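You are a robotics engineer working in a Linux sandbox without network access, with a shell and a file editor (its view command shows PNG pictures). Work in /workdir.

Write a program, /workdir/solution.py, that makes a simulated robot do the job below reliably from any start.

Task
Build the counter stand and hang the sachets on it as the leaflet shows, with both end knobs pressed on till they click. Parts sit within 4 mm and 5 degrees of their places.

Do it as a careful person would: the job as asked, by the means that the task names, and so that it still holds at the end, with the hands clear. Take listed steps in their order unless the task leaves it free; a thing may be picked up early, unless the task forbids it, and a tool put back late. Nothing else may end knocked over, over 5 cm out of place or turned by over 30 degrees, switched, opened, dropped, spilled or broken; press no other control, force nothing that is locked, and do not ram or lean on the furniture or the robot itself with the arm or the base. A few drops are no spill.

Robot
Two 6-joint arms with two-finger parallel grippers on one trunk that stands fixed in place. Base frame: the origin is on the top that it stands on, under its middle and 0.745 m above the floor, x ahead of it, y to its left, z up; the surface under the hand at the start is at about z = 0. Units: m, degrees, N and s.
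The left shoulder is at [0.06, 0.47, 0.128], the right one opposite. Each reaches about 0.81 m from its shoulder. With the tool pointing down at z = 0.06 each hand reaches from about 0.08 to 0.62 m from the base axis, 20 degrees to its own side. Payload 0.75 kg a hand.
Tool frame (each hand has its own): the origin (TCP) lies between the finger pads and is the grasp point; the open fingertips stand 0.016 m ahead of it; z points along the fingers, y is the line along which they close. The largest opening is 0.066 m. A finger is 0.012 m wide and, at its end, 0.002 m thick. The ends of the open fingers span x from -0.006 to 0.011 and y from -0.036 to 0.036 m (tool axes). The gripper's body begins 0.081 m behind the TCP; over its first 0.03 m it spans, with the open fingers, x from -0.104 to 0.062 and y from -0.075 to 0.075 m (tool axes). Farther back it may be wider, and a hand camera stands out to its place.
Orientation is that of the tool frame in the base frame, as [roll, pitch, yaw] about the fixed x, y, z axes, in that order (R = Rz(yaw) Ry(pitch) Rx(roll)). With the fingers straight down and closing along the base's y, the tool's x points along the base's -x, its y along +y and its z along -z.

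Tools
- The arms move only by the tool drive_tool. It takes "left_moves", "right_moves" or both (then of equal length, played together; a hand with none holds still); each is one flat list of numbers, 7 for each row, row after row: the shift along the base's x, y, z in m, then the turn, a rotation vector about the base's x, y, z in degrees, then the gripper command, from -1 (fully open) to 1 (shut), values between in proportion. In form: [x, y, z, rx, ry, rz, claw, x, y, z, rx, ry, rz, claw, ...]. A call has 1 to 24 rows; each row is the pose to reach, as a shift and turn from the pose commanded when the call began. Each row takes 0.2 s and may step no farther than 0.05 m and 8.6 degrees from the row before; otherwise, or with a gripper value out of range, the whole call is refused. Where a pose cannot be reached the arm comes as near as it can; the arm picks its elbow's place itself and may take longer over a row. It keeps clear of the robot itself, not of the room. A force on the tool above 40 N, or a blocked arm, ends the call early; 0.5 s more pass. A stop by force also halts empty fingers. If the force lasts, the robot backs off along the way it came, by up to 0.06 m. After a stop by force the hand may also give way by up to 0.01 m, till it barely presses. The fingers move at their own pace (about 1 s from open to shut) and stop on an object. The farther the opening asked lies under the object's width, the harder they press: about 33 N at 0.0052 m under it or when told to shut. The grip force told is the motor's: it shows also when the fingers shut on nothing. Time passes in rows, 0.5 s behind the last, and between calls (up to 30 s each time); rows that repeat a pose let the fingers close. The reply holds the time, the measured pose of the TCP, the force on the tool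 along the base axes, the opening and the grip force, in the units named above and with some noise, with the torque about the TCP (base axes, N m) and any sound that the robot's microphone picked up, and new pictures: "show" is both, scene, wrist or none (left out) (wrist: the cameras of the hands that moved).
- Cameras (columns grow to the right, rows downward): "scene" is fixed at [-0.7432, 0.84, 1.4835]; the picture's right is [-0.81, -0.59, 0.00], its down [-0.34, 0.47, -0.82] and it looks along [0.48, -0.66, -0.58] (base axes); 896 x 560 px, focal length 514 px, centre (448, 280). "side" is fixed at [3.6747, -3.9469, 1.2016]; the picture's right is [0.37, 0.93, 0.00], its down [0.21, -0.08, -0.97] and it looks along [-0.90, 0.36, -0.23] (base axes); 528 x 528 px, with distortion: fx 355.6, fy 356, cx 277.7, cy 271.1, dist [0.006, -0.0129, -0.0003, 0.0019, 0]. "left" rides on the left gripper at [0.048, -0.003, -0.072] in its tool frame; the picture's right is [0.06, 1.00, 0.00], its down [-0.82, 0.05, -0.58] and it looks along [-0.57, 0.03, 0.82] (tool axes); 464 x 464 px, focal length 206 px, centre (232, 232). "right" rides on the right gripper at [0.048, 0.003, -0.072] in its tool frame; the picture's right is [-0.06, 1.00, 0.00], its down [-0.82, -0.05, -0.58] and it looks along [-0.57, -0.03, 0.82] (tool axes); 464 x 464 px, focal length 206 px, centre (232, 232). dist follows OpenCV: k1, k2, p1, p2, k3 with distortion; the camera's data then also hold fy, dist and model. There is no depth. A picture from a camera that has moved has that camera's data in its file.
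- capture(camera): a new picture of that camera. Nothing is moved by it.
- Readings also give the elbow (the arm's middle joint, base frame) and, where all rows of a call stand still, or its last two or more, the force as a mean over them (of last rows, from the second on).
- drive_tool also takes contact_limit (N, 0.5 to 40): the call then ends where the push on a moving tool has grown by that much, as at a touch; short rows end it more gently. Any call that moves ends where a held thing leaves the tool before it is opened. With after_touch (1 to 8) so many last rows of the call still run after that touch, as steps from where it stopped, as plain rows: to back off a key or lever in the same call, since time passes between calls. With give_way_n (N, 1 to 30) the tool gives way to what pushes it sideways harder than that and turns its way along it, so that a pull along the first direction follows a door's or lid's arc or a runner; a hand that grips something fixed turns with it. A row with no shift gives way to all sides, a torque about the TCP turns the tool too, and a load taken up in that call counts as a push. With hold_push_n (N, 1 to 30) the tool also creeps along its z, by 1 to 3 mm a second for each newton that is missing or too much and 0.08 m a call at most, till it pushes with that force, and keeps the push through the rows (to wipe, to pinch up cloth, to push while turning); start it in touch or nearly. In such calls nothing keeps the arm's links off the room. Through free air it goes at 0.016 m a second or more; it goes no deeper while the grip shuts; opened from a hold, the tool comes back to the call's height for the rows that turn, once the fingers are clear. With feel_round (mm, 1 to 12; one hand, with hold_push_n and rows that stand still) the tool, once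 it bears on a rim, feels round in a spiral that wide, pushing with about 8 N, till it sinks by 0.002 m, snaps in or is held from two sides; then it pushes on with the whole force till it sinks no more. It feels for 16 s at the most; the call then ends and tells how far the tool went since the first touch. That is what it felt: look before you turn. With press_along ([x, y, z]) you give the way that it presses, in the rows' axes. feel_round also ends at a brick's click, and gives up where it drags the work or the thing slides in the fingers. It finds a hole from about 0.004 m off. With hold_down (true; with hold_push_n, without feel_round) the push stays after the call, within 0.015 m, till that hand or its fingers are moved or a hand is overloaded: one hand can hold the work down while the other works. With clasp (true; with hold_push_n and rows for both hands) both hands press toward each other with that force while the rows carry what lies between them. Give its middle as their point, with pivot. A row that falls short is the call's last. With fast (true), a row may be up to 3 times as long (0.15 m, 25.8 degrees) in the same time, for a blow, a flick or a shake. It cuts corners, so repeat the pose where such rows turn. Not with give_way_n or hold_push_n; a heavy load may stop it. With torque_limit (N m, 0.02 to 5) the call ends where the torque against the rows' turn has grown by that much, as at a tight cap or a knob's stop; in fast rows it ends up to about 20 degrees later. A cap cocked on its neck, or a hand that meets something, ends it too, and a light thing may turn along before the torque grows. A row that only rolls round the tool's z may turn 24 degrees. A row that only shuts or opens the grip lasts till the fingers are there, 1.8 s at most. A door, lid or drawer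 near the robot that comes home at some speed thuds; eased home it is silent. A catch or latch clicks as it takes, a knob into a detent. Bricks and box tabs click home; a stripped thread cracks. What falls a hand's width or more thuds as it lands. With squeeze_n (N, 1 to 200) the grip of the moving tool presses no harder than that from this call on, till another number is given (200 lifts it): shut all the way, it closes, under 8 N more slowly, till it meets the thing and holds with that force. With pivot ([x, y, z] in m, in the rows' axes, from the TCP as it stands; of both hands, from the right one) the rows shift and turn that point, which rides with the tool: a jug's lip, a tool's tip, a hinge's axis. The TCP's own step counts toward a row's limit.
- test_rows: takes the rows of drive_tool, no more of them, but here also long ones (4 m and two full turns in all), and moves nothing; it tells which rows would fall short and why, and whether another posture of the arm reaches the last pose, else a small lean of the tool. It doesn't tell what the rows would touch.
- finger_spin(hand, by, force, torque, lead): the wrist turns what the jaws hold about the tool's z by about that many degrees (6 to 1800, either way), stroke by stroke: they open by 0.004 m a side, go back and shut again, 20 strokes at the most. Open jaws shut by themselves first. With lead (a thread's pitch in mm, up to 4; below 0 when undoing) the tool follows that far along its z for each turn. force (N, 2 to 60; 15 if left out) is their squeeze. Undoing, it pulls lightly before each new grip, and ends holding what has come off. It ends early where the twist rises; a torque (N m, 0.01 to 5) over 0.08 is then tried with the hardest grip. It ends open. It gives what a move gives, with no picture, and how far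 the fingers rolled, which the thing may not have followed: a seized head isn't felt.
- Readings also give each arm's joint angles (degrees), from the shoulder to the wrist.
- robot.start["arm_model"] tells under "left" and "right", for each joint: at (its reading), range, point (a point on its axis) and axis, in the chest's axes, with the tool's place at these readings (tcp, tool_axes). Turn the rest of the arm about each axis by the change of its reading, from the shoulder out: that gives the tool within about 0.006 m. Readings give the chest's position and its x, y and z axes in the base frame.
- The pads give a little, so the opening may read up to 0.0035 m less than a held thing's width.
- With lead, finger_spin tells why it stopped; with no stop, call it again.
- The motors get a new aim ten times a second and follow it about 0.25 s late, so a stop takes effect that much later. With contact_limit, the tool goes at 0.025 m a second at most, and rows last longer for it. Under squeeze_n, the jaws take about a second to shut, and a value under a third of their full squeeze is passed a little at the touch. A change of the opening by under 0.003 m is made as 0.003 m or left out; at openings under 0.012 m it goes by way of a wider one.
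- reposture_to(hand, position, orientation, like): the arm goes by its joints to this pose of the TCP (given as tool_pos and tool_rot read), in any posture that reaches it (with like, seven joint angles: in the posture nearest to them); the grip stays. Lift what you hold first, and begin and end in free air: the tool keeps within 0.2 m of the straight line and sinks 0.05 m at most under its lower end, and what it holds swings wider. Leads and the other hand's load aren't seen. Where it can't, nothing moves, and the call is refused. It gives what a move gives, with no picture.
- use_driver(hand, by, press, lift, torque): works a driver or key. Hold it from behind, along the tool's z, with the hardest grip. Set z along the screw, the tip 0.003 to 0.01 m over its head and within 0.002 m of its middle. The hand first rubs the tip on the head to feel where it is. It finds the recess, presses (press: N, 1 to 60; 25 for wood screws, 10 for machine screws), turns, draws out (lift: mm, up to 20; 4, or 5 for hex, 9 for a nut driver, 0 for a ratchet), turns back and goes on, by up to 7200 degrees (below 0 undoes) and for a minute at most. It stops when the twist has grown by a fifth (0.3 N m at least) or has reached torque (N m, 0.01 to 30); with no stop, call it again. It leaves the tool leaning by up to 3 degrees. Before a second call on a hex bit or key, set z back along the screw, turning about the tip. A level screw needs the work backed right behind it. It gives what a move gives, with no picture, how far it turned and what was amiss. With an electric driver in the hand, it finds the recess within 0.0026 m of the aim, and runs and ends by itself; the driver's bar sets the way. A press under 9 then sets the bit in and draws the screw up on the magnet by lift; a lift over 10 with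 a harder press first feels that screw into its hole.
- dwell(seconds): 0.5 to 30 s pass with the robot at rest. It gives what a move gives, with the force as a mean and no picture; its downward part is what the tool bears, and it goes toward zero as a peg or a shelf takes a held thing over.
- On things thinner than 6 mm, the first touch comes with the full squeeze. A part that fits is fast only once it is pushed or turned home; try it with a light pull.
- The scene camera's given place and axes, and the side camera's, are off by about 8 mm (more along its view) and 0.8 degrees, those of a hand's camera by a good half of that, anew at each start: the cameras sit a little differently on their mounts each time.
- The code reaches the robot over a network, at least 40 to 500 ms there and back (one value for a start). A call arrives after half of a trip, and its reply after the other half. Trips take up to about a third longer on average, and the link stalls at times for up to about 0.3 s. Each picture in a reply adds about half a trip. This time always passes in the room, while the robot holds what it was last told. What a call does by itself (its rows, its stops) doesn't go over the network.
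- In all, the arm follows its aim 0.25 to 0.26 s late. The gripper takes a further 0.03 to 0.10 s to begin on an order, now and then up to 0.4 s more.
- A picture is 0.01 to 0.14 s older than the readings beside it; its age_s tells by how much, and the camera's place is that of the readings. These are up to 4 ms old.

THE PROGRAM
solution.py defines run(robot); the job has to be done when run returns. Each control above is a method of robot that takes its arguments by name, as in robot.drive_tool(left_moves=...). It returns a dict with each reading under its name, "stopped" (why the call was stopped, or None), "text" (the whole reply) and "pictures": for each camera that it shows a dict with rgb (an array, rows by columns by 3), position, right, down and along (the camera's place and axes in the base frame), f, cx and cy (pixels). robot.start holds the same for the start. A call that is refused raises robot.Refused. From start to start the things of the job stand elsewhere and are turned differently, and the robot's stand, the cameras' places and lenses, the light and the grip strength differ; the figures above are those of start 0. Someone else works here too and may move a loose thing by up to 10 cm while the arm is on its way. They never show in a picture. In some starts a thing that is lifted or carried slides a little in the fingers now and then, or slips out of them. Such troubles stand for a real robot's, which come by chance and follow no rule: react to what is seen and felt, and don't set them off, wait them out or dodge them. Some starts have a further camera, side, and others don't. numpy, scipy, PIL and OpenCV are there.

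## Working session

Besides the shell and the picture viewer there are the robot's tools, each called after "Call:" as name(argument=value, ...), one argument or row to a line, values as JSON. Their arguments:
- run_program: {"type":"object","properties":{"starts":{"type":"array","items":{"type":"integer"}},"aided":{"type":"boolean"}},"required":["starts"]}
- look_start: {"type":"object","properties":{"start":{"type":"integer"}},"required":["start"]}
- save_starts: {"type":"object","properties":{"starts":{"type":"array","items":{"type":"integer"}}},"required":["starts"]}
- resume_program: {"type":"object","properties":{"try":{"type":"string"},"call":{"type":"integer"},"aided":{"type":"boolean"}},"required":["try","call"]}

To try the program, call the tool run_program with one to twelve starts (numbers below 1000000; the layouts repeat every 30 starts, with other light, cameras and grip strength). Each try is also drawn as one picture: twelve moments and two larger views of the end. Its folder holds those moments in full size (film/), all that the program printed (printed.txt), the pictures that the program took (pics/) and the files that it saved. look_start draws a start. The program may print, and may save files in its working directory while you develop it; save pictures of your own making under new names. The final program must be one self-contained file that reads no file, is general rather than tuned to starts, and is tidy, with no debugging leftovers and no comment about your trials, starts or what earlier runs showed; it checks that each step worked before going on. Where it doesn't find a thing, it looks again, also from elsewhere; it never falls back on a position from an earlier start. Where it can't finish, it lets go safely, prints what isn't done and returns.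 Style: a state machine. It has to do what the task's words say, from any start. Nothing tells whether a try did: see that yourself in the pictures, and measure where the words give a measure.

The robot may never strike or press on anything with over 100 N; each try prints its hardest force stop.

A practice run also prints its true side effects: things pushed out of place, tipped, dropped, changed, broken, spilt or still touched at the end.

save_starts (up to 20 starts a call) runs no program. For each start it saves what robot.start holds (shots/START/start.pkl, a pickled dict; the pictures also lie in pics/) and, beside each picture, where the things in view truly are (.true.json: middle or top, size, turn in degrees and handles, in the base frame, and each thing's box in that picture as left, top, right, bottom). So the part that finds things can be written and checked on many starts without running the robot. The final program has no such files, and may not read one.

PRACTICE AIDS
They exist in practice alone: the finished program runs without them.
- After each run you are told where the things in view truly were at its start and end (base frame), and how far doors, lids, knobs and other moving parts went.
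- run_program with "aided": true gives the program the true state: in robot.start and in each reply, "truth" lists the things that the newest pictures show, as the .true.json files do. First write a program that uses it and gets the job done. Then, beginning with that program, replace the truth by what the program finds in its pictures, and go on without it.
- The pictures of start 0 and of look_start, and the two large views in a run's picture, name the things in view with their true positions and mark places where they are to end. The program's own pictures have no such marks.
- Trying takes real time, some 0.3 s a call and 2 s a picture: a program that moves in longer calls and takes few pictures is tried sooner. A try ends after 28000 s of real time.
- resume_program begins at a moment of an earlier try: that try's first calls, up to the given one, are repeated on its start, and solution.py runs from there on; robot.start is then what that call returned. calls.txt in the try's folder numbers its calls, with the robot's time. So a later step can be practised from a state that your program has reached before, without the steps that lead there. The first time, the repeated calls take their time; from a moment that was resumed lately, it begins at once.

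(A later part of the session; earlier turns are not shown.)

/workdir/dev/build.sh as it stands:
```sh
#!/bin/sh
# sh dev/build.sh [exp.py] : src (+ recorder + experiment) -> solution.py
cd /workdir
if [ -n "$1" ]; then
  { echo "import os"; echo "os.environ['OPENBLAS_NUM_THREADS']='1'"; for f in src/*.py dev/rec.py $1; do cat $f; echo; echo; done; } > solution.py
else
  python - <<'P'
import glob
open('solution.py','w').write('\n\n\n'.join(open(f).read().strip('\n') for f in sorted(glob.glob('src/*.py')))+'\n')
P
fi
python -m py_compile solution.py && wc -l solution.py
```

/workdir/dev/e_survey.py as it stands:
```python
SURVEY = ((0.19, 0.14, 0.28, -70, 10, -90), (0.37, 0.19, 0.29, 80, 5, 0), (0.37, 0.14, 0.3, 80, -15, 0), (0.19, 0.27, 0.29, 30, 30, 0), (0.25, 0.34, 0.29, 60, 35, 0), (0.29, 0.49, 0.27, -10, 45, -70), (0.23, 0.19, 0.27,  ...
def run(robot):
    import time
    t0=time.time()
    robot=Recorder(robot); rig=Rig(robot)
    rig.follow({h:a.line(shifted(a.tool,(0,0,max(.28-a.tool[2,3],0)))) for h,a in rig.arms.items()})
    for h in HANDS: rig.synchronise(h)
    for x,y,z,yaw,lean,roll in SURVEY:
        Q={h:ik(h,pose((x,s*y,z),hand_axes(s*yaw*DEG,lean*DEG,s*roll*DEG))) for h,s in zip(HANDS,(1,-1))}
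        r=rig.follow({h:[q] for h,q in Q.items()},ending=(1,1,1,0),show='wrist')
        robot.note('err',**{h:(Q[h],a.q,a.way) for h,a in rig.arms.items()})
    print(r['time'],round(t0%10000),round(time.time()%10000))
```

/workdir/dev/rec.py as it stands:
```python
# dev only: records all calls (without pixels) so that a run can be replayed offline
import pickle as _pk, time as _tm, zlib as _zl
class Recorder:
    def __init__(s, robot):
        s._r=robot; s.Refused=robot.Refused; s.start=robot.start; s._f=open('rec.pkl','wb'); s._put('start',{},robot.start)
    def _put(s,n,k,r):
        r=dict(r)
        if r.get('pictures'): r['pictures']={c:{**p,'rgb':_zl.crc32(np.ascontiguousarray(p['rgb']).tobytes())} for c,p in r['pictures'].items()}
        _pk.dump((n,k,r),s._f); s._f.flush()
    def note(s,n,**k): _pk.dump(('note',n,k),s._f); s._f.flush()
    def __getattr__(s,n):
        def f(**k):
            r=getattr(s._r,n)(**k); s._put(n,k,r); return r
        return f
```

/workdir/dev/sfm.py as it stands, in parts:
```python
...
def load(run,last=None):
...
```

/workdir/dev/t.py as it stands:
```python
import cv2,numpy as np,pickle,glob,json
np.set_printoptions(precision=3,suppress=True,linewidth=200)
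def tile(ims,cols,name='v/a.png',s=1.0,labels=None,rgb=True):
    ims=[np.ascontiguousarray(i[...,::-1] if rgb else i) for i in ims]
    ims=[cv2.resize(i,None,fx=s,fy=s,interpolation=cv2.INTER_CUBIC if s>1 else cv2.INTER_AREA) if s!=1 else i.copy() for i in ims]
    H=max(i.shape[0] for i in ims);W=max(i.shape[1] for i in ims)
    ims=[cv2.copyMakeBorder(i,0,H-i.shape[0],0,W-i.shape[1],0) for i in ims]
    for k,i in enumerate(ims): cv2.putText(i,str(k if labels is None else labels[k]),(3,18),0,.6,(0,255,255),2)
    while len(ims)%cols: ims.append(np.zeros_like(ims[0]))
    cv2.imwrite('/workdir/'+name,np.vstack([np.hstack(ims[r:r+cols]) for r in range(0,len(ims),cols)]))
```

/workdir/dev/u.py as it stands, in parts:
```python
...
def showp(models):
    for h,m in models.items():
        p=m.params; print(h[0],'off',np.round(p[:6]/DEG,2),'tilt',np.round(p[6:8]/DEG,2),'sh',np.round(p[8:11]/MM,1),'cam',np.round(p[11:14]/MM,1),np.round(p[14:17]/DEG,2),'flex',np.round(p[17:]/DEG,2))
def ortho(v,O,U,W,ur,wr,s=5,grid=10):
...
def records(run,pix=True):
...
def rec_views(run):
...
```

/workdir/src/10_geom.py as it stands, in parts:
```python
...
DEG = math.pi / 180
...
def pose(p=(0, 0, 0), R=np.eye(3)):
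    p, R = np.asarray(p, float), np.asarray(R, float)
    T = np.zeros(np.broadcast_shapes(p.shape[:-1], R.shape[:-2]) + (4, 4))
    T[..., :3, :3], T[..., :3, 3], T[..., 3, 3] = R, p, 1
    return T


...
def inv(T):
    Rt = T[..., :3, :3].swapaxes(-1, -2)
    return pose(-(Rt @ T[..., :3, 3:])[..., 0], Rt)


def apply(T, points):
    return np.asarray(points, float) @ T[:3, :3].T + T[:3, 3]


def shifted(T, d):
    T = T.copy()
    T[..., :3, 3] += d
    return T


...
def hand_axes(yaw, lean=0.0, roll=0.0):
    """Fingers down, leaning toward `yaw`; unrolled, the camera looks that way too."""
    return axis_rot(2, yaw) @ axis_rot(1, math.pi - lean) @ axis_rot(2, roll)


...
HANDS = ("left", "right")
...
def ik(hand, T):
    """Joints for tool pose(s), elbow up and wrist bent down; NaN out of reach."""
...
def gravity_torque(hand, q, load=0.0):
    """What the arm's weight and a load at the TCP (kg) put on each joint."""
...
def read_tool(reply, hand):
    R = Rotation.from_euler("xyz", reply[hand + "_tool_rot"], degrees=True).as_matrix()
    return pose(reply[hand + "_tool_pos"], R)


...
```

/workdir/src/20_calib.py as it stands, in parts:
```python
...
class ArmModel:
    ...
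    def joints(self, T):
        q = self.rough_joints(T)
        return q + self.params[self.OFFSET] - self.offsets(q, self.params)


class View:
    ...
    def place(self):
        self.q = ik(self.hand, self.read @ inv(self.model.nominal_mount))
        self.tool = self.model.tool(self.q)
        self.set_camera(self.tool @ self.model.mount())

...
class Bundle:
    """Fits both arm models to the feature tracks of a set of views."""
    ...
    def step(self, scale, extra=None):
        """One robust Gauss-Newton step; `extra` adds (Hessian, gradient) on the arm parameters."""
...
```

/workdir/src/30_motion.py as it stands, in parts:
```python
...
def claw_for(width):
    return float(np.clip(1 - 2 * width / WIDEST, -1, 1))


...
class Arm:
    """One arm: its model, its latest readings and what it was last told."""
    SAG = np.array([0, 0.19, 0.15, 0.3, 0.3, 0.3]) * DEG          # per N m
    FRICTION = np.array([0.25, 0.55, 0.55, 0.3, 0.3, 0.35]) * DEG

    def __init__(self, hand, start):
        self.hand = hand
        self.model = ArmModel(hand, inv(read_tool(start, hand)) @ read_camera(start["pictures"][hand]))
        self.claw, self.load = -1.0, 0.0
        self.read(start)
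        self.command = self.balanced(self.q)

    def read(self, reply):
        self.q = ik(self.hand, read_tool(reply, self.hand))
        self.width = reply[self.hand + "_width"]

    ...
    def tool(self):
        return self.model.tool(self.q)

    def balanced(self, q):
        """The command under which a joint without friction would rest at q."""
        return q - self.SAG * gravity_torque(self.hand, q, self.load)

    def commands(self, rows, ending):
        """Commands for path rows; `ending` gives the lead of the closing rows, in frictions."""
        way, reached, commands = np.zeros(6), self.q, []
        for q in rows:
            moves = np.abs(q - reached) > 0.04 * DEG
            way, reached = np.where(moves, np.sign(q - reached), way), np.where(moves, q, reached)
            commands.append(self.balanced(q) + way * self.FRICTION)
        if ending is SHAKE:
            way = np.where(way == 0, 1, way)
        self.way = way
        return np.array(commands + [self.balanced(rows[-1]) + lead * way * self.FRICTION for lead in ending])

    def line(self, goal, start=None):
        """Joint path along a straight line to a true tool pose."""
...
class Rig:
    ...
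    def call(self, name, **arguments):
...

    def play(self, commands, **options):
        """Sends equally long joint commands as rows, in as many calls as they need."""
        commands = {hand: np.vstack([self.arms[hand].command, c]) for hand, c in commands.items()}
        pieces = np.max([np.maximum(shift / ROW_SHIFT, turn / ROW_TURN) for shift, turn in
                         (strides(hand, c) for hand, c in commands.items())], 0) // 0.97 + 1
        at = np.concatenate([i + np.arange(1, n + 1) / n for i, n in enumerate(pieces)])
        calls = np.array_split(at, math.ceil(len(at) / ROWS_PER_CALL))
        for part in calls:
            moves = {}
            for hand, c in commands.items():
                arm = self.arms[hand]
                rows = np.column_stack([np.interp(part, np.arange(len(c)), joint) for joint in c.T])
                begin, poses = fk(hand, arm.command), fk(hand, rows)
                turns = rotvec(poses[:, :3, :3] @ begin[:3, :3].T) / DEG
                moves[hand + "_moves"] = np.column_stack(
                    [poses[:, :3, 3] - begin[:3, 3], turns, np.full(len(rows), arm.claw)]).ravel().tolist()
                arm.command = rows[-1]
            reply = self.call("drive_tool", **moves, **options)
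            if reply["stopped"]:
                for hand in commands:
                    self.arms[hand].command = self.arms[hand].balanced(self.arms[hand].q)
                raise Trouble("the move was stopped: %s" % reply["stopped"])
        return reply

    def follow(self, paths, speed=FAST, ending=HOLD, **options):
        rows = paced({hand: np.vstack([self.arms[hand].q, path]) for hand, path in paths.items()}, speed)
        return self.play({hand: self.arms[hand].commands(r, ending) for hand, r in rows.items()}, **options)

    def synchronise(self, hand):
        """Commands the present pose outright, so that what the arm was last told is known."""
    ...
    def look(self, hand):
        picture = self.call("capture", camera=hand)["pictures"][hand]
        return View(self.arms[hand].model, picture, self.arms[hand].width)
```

View /workdir/v/a.png

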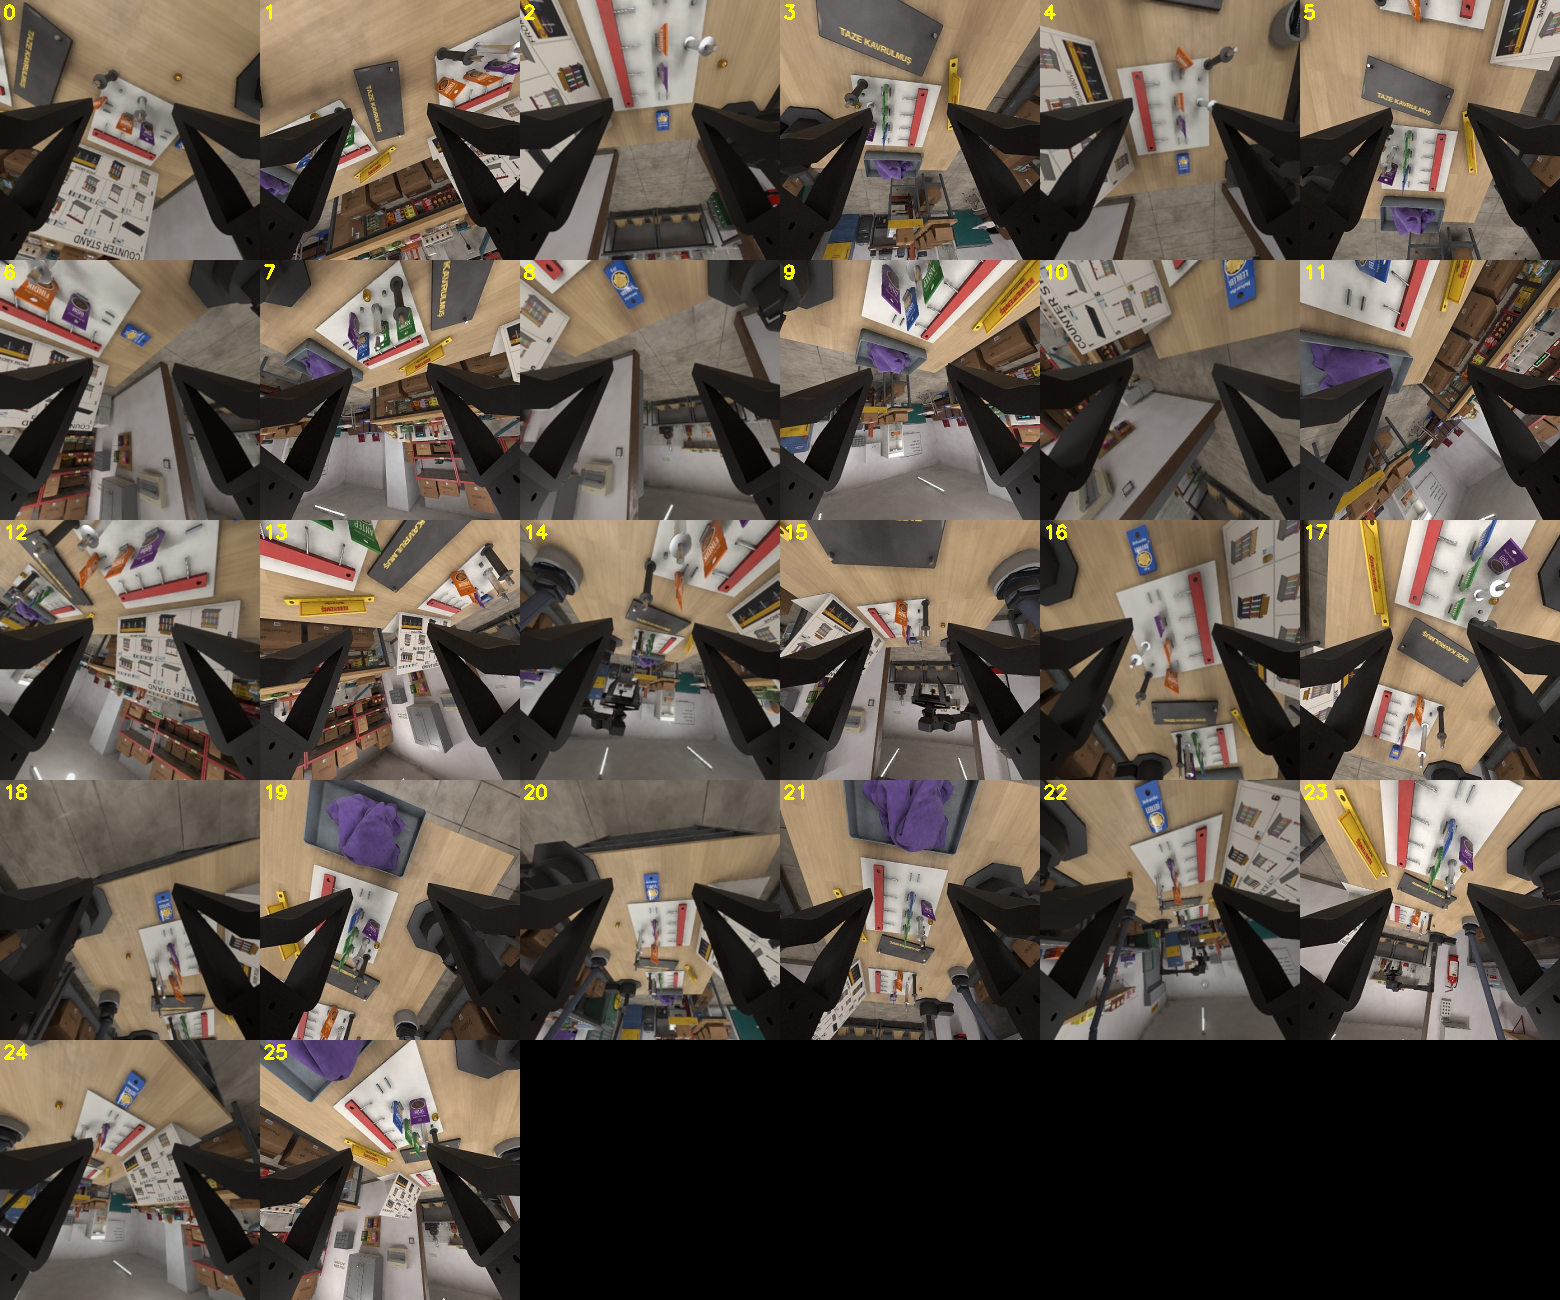

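```bash
cd /workdir; python - <<'E'
import re
s=open('src/30_motion.py').read()
s=s.replace('''    def play(self, commands, **options):''','''    def play(self, commands, show="none", **options):''')
s=s.replace('''            reply = self.call("drive_tool", **moves, **options)''','''            reply = self.call("drive_tool", **moves, **options, show=show if part is calls[-1] else "none")''')
s=s.replace('''    SAG = np.array([0, 0.19, 0.15, 0.3, 0.3, 0.3]) * DEG          # per N m
    FRICTION = np.array([0.25, 0.55, 0.55, 0.3, 0.3, 0.35]) * DEG
''','''    SAG = np.array([0, 0.18, 0.155, 0.9, 0.7, 3.0]) * DEG          # per N m
    FRICTION = np.array([0.19, 0.23, 0.14, 0.24, 0.22, 0.24]) * DEG
    FRICTION_PER_LOAD = np.array([0, 0.084, 0.097, 0, 0, 0]) * DEG
''')
s=s.replace('''            commands.append(self.balanced(q) + way * self.FRICTION)''','''            commands.append(self.balanced(q) + way * self.friction(q))''')
s=s.replace('''lead * way * self.FRICTION for lead in ending])''','''lead * way * self.friction(rows[-1]) for lead in ending])''')
s=s.replace('''    def commands(self, rows, ending):''','''    def friction(self, q):
        return self.FRICTION + self.FRICTION_PER_LOAD * np.abs(gravity_torque(self.hand, q, self.load))

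    def commands(self, rows, ending):''')
open('src/30_motion.py','w').write(s)
s=open('dev/e_survey.py').read()
s=s.replace('''    rig.follow({h:a.line(shifted(a.tool,(0,0,max(.28-a.tool[2,3],0)))) for h,a in rig.arms.items()})
    for h in HANDS: rig.synchronise(h)
''','''    rig.follow({h:[ik(h,pose((.28,s*.22,.29),hand_axes(0)))] for h,s in zip(HANDS,(1,-1))})
    for h in HANDS: rig.synchronise(h)
''').replace("    print(r['time'],round(t0%10000),round(time.time()%10000))\n","    if MORE: MORE(robot,rig)\nMORE=None\n")
open('dev/e_survey.py','w').write(s)
open('/tmp/e.py','w').write(s+'''
def MORE(robot,rig):
    def go(h,p,*a): rig.follow({h:[rig.arms[h].model.joints(pose(p,hand_axes(*(np.array(a)*DEG))))]},ending=(1,1,1,0))
    go('left',(.28,.2,.28),0); go('right',(.28,-.25,.29),60,20)
    go('right',(.25,-.12,.3),85,75)
    for claw in (-1,1):
      rig.arms['left'].claw=claw
      for yaw in (-180,-135,-90,-45,0,45,90)[::-claw]:
        go('left',(.265,.06,.25),yaw); rig.look('right'); rig.look('left')
    go('right',(.25,-.2,.36),85,80)
    for yaw in (-180,-90,0,90):
        go('left',(.27,.1,.22),yaw); rig.look('right')
    go('left',(.3,.2,.25),-30,0)
    for w in (0.003,0.009,.018,.03,.048,.066):
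        a=rig.arms['left']; a.claw=claw_for(w); r=rig.play({'left':[a.command]}); print(w,a.width,r['time']); rig.look('left')
''')
E
sh dev/build.sh /tmp/e.py
```

```text
625 solution.py
```

Call:
run_program(
  starts=[3],
)

```text
start 3: the program ran to its end; ended at 146 s after 84 calls; force stops 0; side effects: none; picture: runs/009_start3/film.png
truly, at the start (base frame, m): stand foot middle [0.382, -0.004, 0.016], turned 18.0 degrees; post middle [0.264, 0.441, 0.076], turned 170.0 degrees; post middle [0.23, -0.177, 0.076], turned -50.0 degrees; peg rail middle [0.421, 0.3, 0.015], turned -90.0 degrees; hazelnut sachet middle [0.331, 0.264, 0.053], turned -90.0 degrees; pistachio sachet middle [0.268, -0.346, 0.053], turned -6.0 degrees; chickpea sachet middle [0.253, 0.178, 0.053], turned -133.0 degrees; raisin sachet middle [0.323, -0.389, 0.053], turned -90.0 degrees; post middle [0.282, 0.252, 0.076], turned 69.0 degrees; post middle [0.229, -0.281, 0.076], turned 73.0 degrees; peg rail middle [0.412, -0.28, 0.015], turned -90.0 degrees; raisin sachet middle [0.331, 0.336, 0.053], turned -90.0 degrees; chickpea sachet middle [0.322, -0.317, 0.053], turned -90.0 degrees; pistachio sachet middle [0.321, -0.173, 0.053], turned -90.0 degrees; hazelnut sachet middle [0.329, 0.1, 0.009], turned 4.0 degrees; header sign middle [0.479, -0.279, 0.039], turned -90.0 degrees
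truly, at the end (base frame, m): stand foot middle [0.382, -0.004, 0.016], turned 18.0 degrees; post middle [0.264, 0.441, 0.076], turned 170.0 degrees; post middle [0.23, -0.177, 0.076], turned -50.0 degrees; peg rail middle [0.421, 0.3, 0.015], turned -90.0 degrees; hazelnut sachet middle [0.331, 0.264, 0.053], turned -90.0 degrees; pistachio sachet middle [0.268, -0.346, 0.053], turned -6.0 degrees; chickpea sachet middle [0.253, 0.178, 0.053], turned -133.0 degrees; raisin sachet middle [0.323, -0.389, 0.053], turned -90.0 degrees; post middle [0.282, 0.252, 0.076], turned 69.0 degrees; post middle [0.229, -0.281, 0.076], turned 73.0 degrees; peg rail middle [0.412, -0.28, 0.015], turned -90.0 degrees; raisin sachet middle [0.331, 0.336, 0.053], turned -90.0 degrees; chickpea sachet middle [0.322, -0.317, 0.053], turned -90.0 degrees; pistachio sachet middle [0.321, -0.173, 0.053], turned -90.0 degrees; hazelnut sachet middle [0.329, 0.1, 0.009], turned 4.0 degrees; header sign middle [0.479, -0.279, 0.039], turned -90.0 degrees
0.003 0.0019 139.0
0.009 0.0081 140.4
0.018 0.0181 141.7
0.03 0.03 143.0
0.048 0.0481 144.5
0.066 0.0659 145.9
```

```bash
cd /workdir; cat > /tmp/a.py <<'E'
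exec(open('/workdir/dev/u.py').read())
m,V=rec_views('009_start3'); b=Bundle(m,V[:24])
for s in [30,30,10,10,4,4,2,1,1,.7,.7]: b.step(s)
for v in V: v.place()
showp(m); L=records('009_start3',0)
for v in V:
    for n,k,r in L[:v.i+1]:
        if n!='note' and 'left_tool_pos' in r: v.other=m['left'].tool(ik('left',read_tool(r,'left'))); v.lw=r['left_width']
pickle.dump((m,V),open('/tmp/grip.pkl','wb'))
R=[v for v in V[24:] if v.hand=='right']; print(len(R),[round(v.lw,3) for v in R])
ims=[]
for k in (0,2,4,6,7,9,11,13):
    v=R[k]; T=v.other; e=apply(inv(T),v.eye); U=T[:3,1] if abs(e[0])>abs(e[1]) else T[:3,0]; print(k,e)
    ims.append(ortho(v,T[:3,3],U,T[:3,2],(-110,90),(-150,30),2))
ims=[np.uint8(255*(i/255.)**.6) for i in ims]
tile(ims,4,'v/a.png')
tile([np.uint8(255*(v.rgb[:330]/255.)**.6) for v in R[14:]],4,'v/b.png',.85)
E
python /tmp/a.py
```

```text
l off [ 1.25 -0.07  0.78 -2.65 -1.26 -1.91] tilt [-0.17 -0.11] sh [0.  0.8 0. ] cam [-4.4 -1.2  6.8] [ 0.07  0.15 -0.04] flex [ 0.03 -0.06 -0.09]
r off [ 0.87  0.3  -0.46 -1.34 -2.03 -0.95] tilt [0.07 0.1 ] sh [-0.  -0.7 -0. ] cam [ 5.6 -1.7 -7.4] [ 0.2   0.7  -0.01] flex [ 0.02 -0.    0.1 ]
18 [0.066, 0.066, 0.066, 0.066, 0.066, 0.066, 0.066, 0.0, 0.0, 0.0, 0.0, 0.0, 0.0, 0.0, 0.0, 0.0, 0.0, 0.0]
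0 [-0.034  0.262 -0.013]
2 [-0.263 -0.038 -0.013]
4 [ 0.038 -0.265 -0.01 ]
6 [ 0.264  0.038 -0.013]
7 [ 0.265  0.036 -0.013]
9 [ 0.037 -0.263 -0.007]
11 [-0.264 -0.037 -0.004]
13 [-0.038  0.264 -0.01 ]
```

View /workdir/v/a.png

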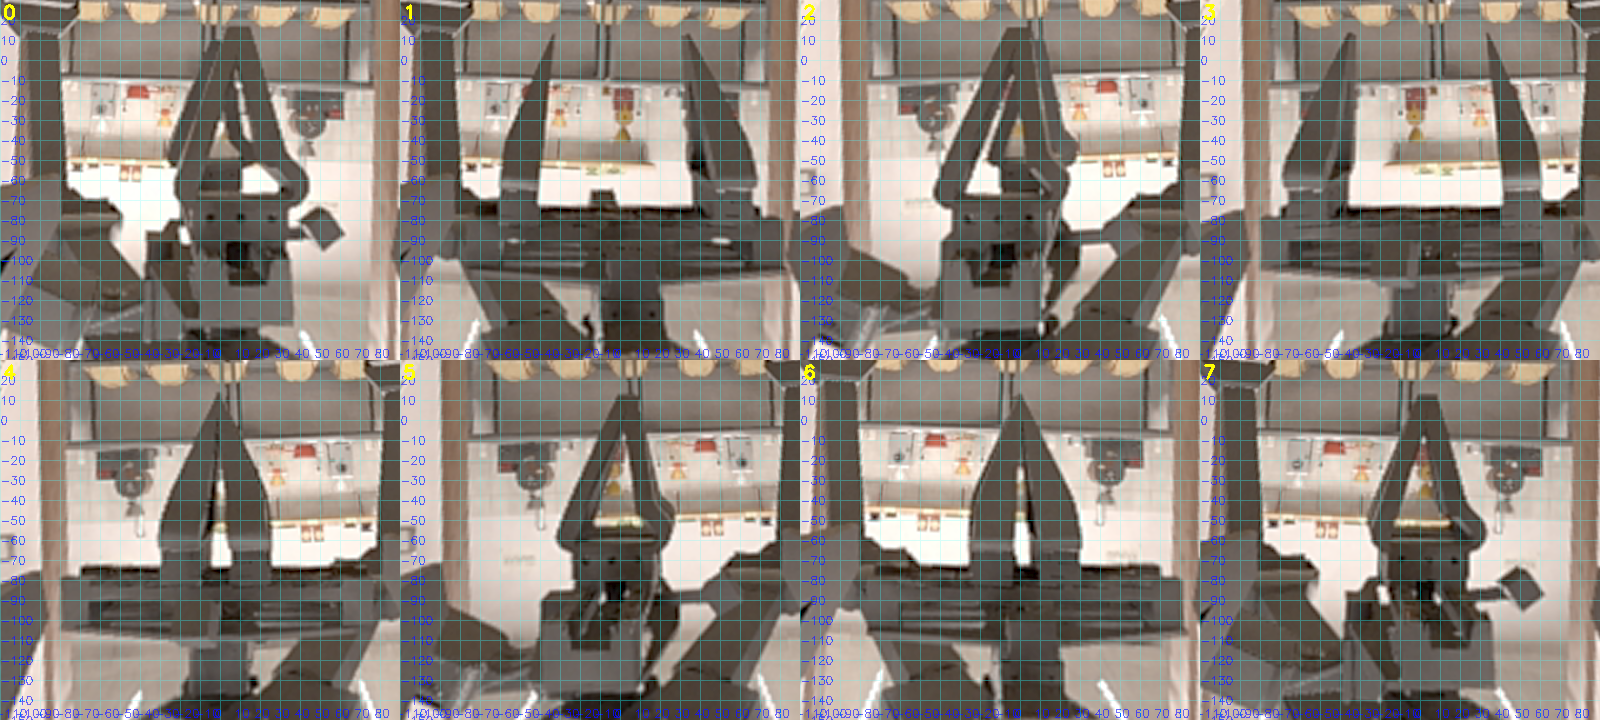

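View /workdir/v/b.png

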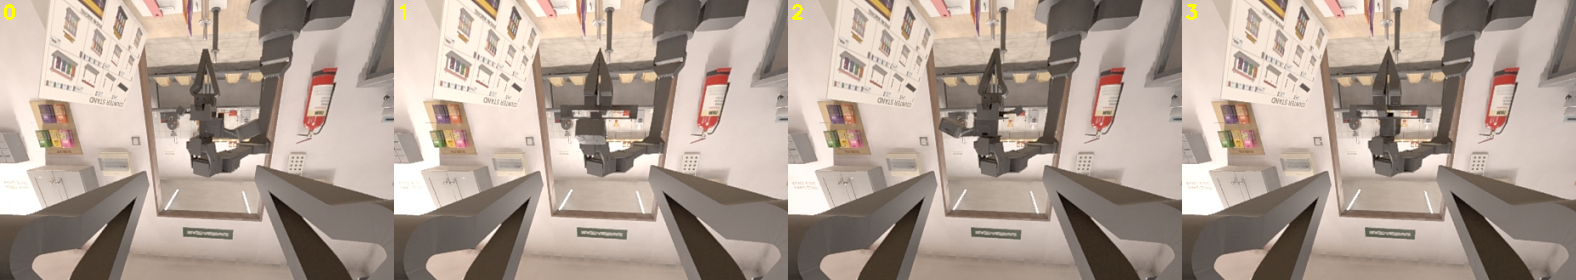

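```bash
cd /workdir; cat > /tmp/a.py <<'E'
exec(open('/workdir/dev/u.py').read())
m,V=pickle.load(open('/tmp/grip.pkl','rb'))
R=[v for v in V[24:] if v.hand=='right']
ims=[]
for k in (14,16,15,17):
    v=R[k]; T=v.other; e=apply(inv(T),v.eye); U=T[:3,1] if abs(e[0])>abs(e[1]) else T[:3,0]; print(k,e)
    ims.append(ortho(v,T[:3,3],U,T[:3,2],(-140,110),(-260,30),1.55,20))
ims=[np.uint8(255*(i/255.)**.6) for i in ims]
Lv=[v for v in V[24:] if v.hand=='left'][-6:]
ims+=[np.uint8(255*(cv2.resize(v.rgb,(387,387))/255.)**.6) for v in (Lv[0],Lv[1],Lv[3],Lv[5])]
tile(ims,4,'v/a.png')
E
python /tmp/a.py
```

```text
14 [-0.05   0.387 -0.088]
16 [ 0.051 -0.386 -0.09 ]
15 [-0.385 -0.052 -0.087]
17 [ 0.385  0.05  -0.089]
```

View /workdir/v/a.png

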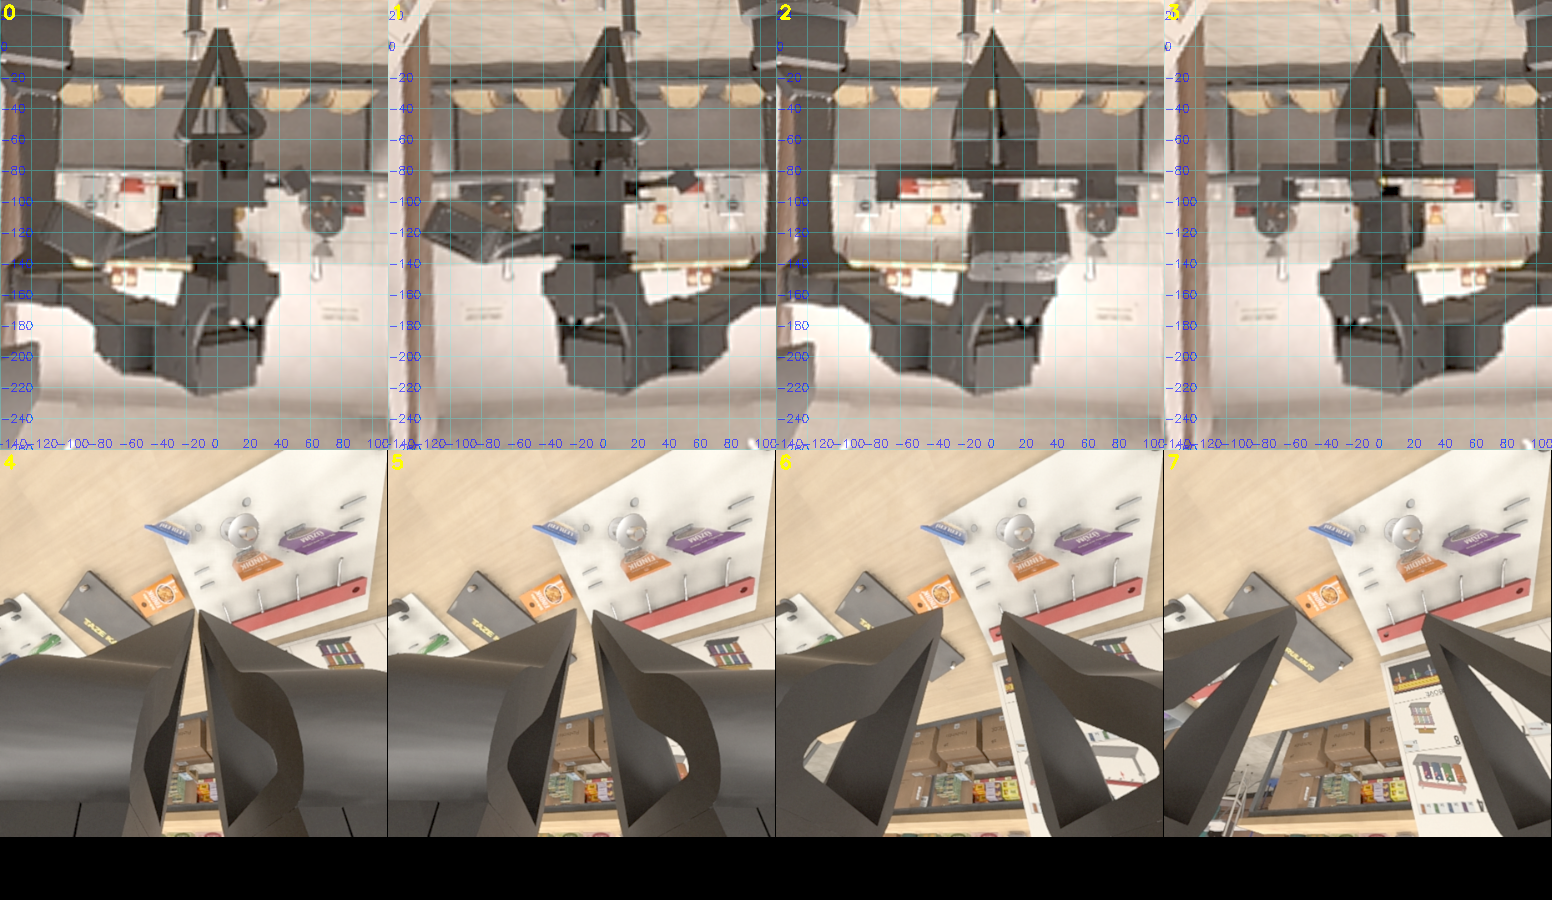

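```bash
cd /workdir
python - <<'E'
import json
for s in (0,4,7):
    a,b=[json.load(open(f'/workdir/shots/{k}/pics/000_scene.true.json'))['things'] for k in (s,s+30)]
    print([t['centre'] for t in a]==[t['centre'] for t in b],a[0]['centre'],b[0]['centre'])
E
sh dev/build.sh dev/e_survey.py
```

```text
False [0.278, -0.026, 0.016] [0.278, -0.026, 0.016]
False [0.275, -0.034, 0.016] [0.275, -0.034, 0.016]
False [0.354, -0.027, 0.016] [0.354, -0.027, 0.016]
610 solution.py
```

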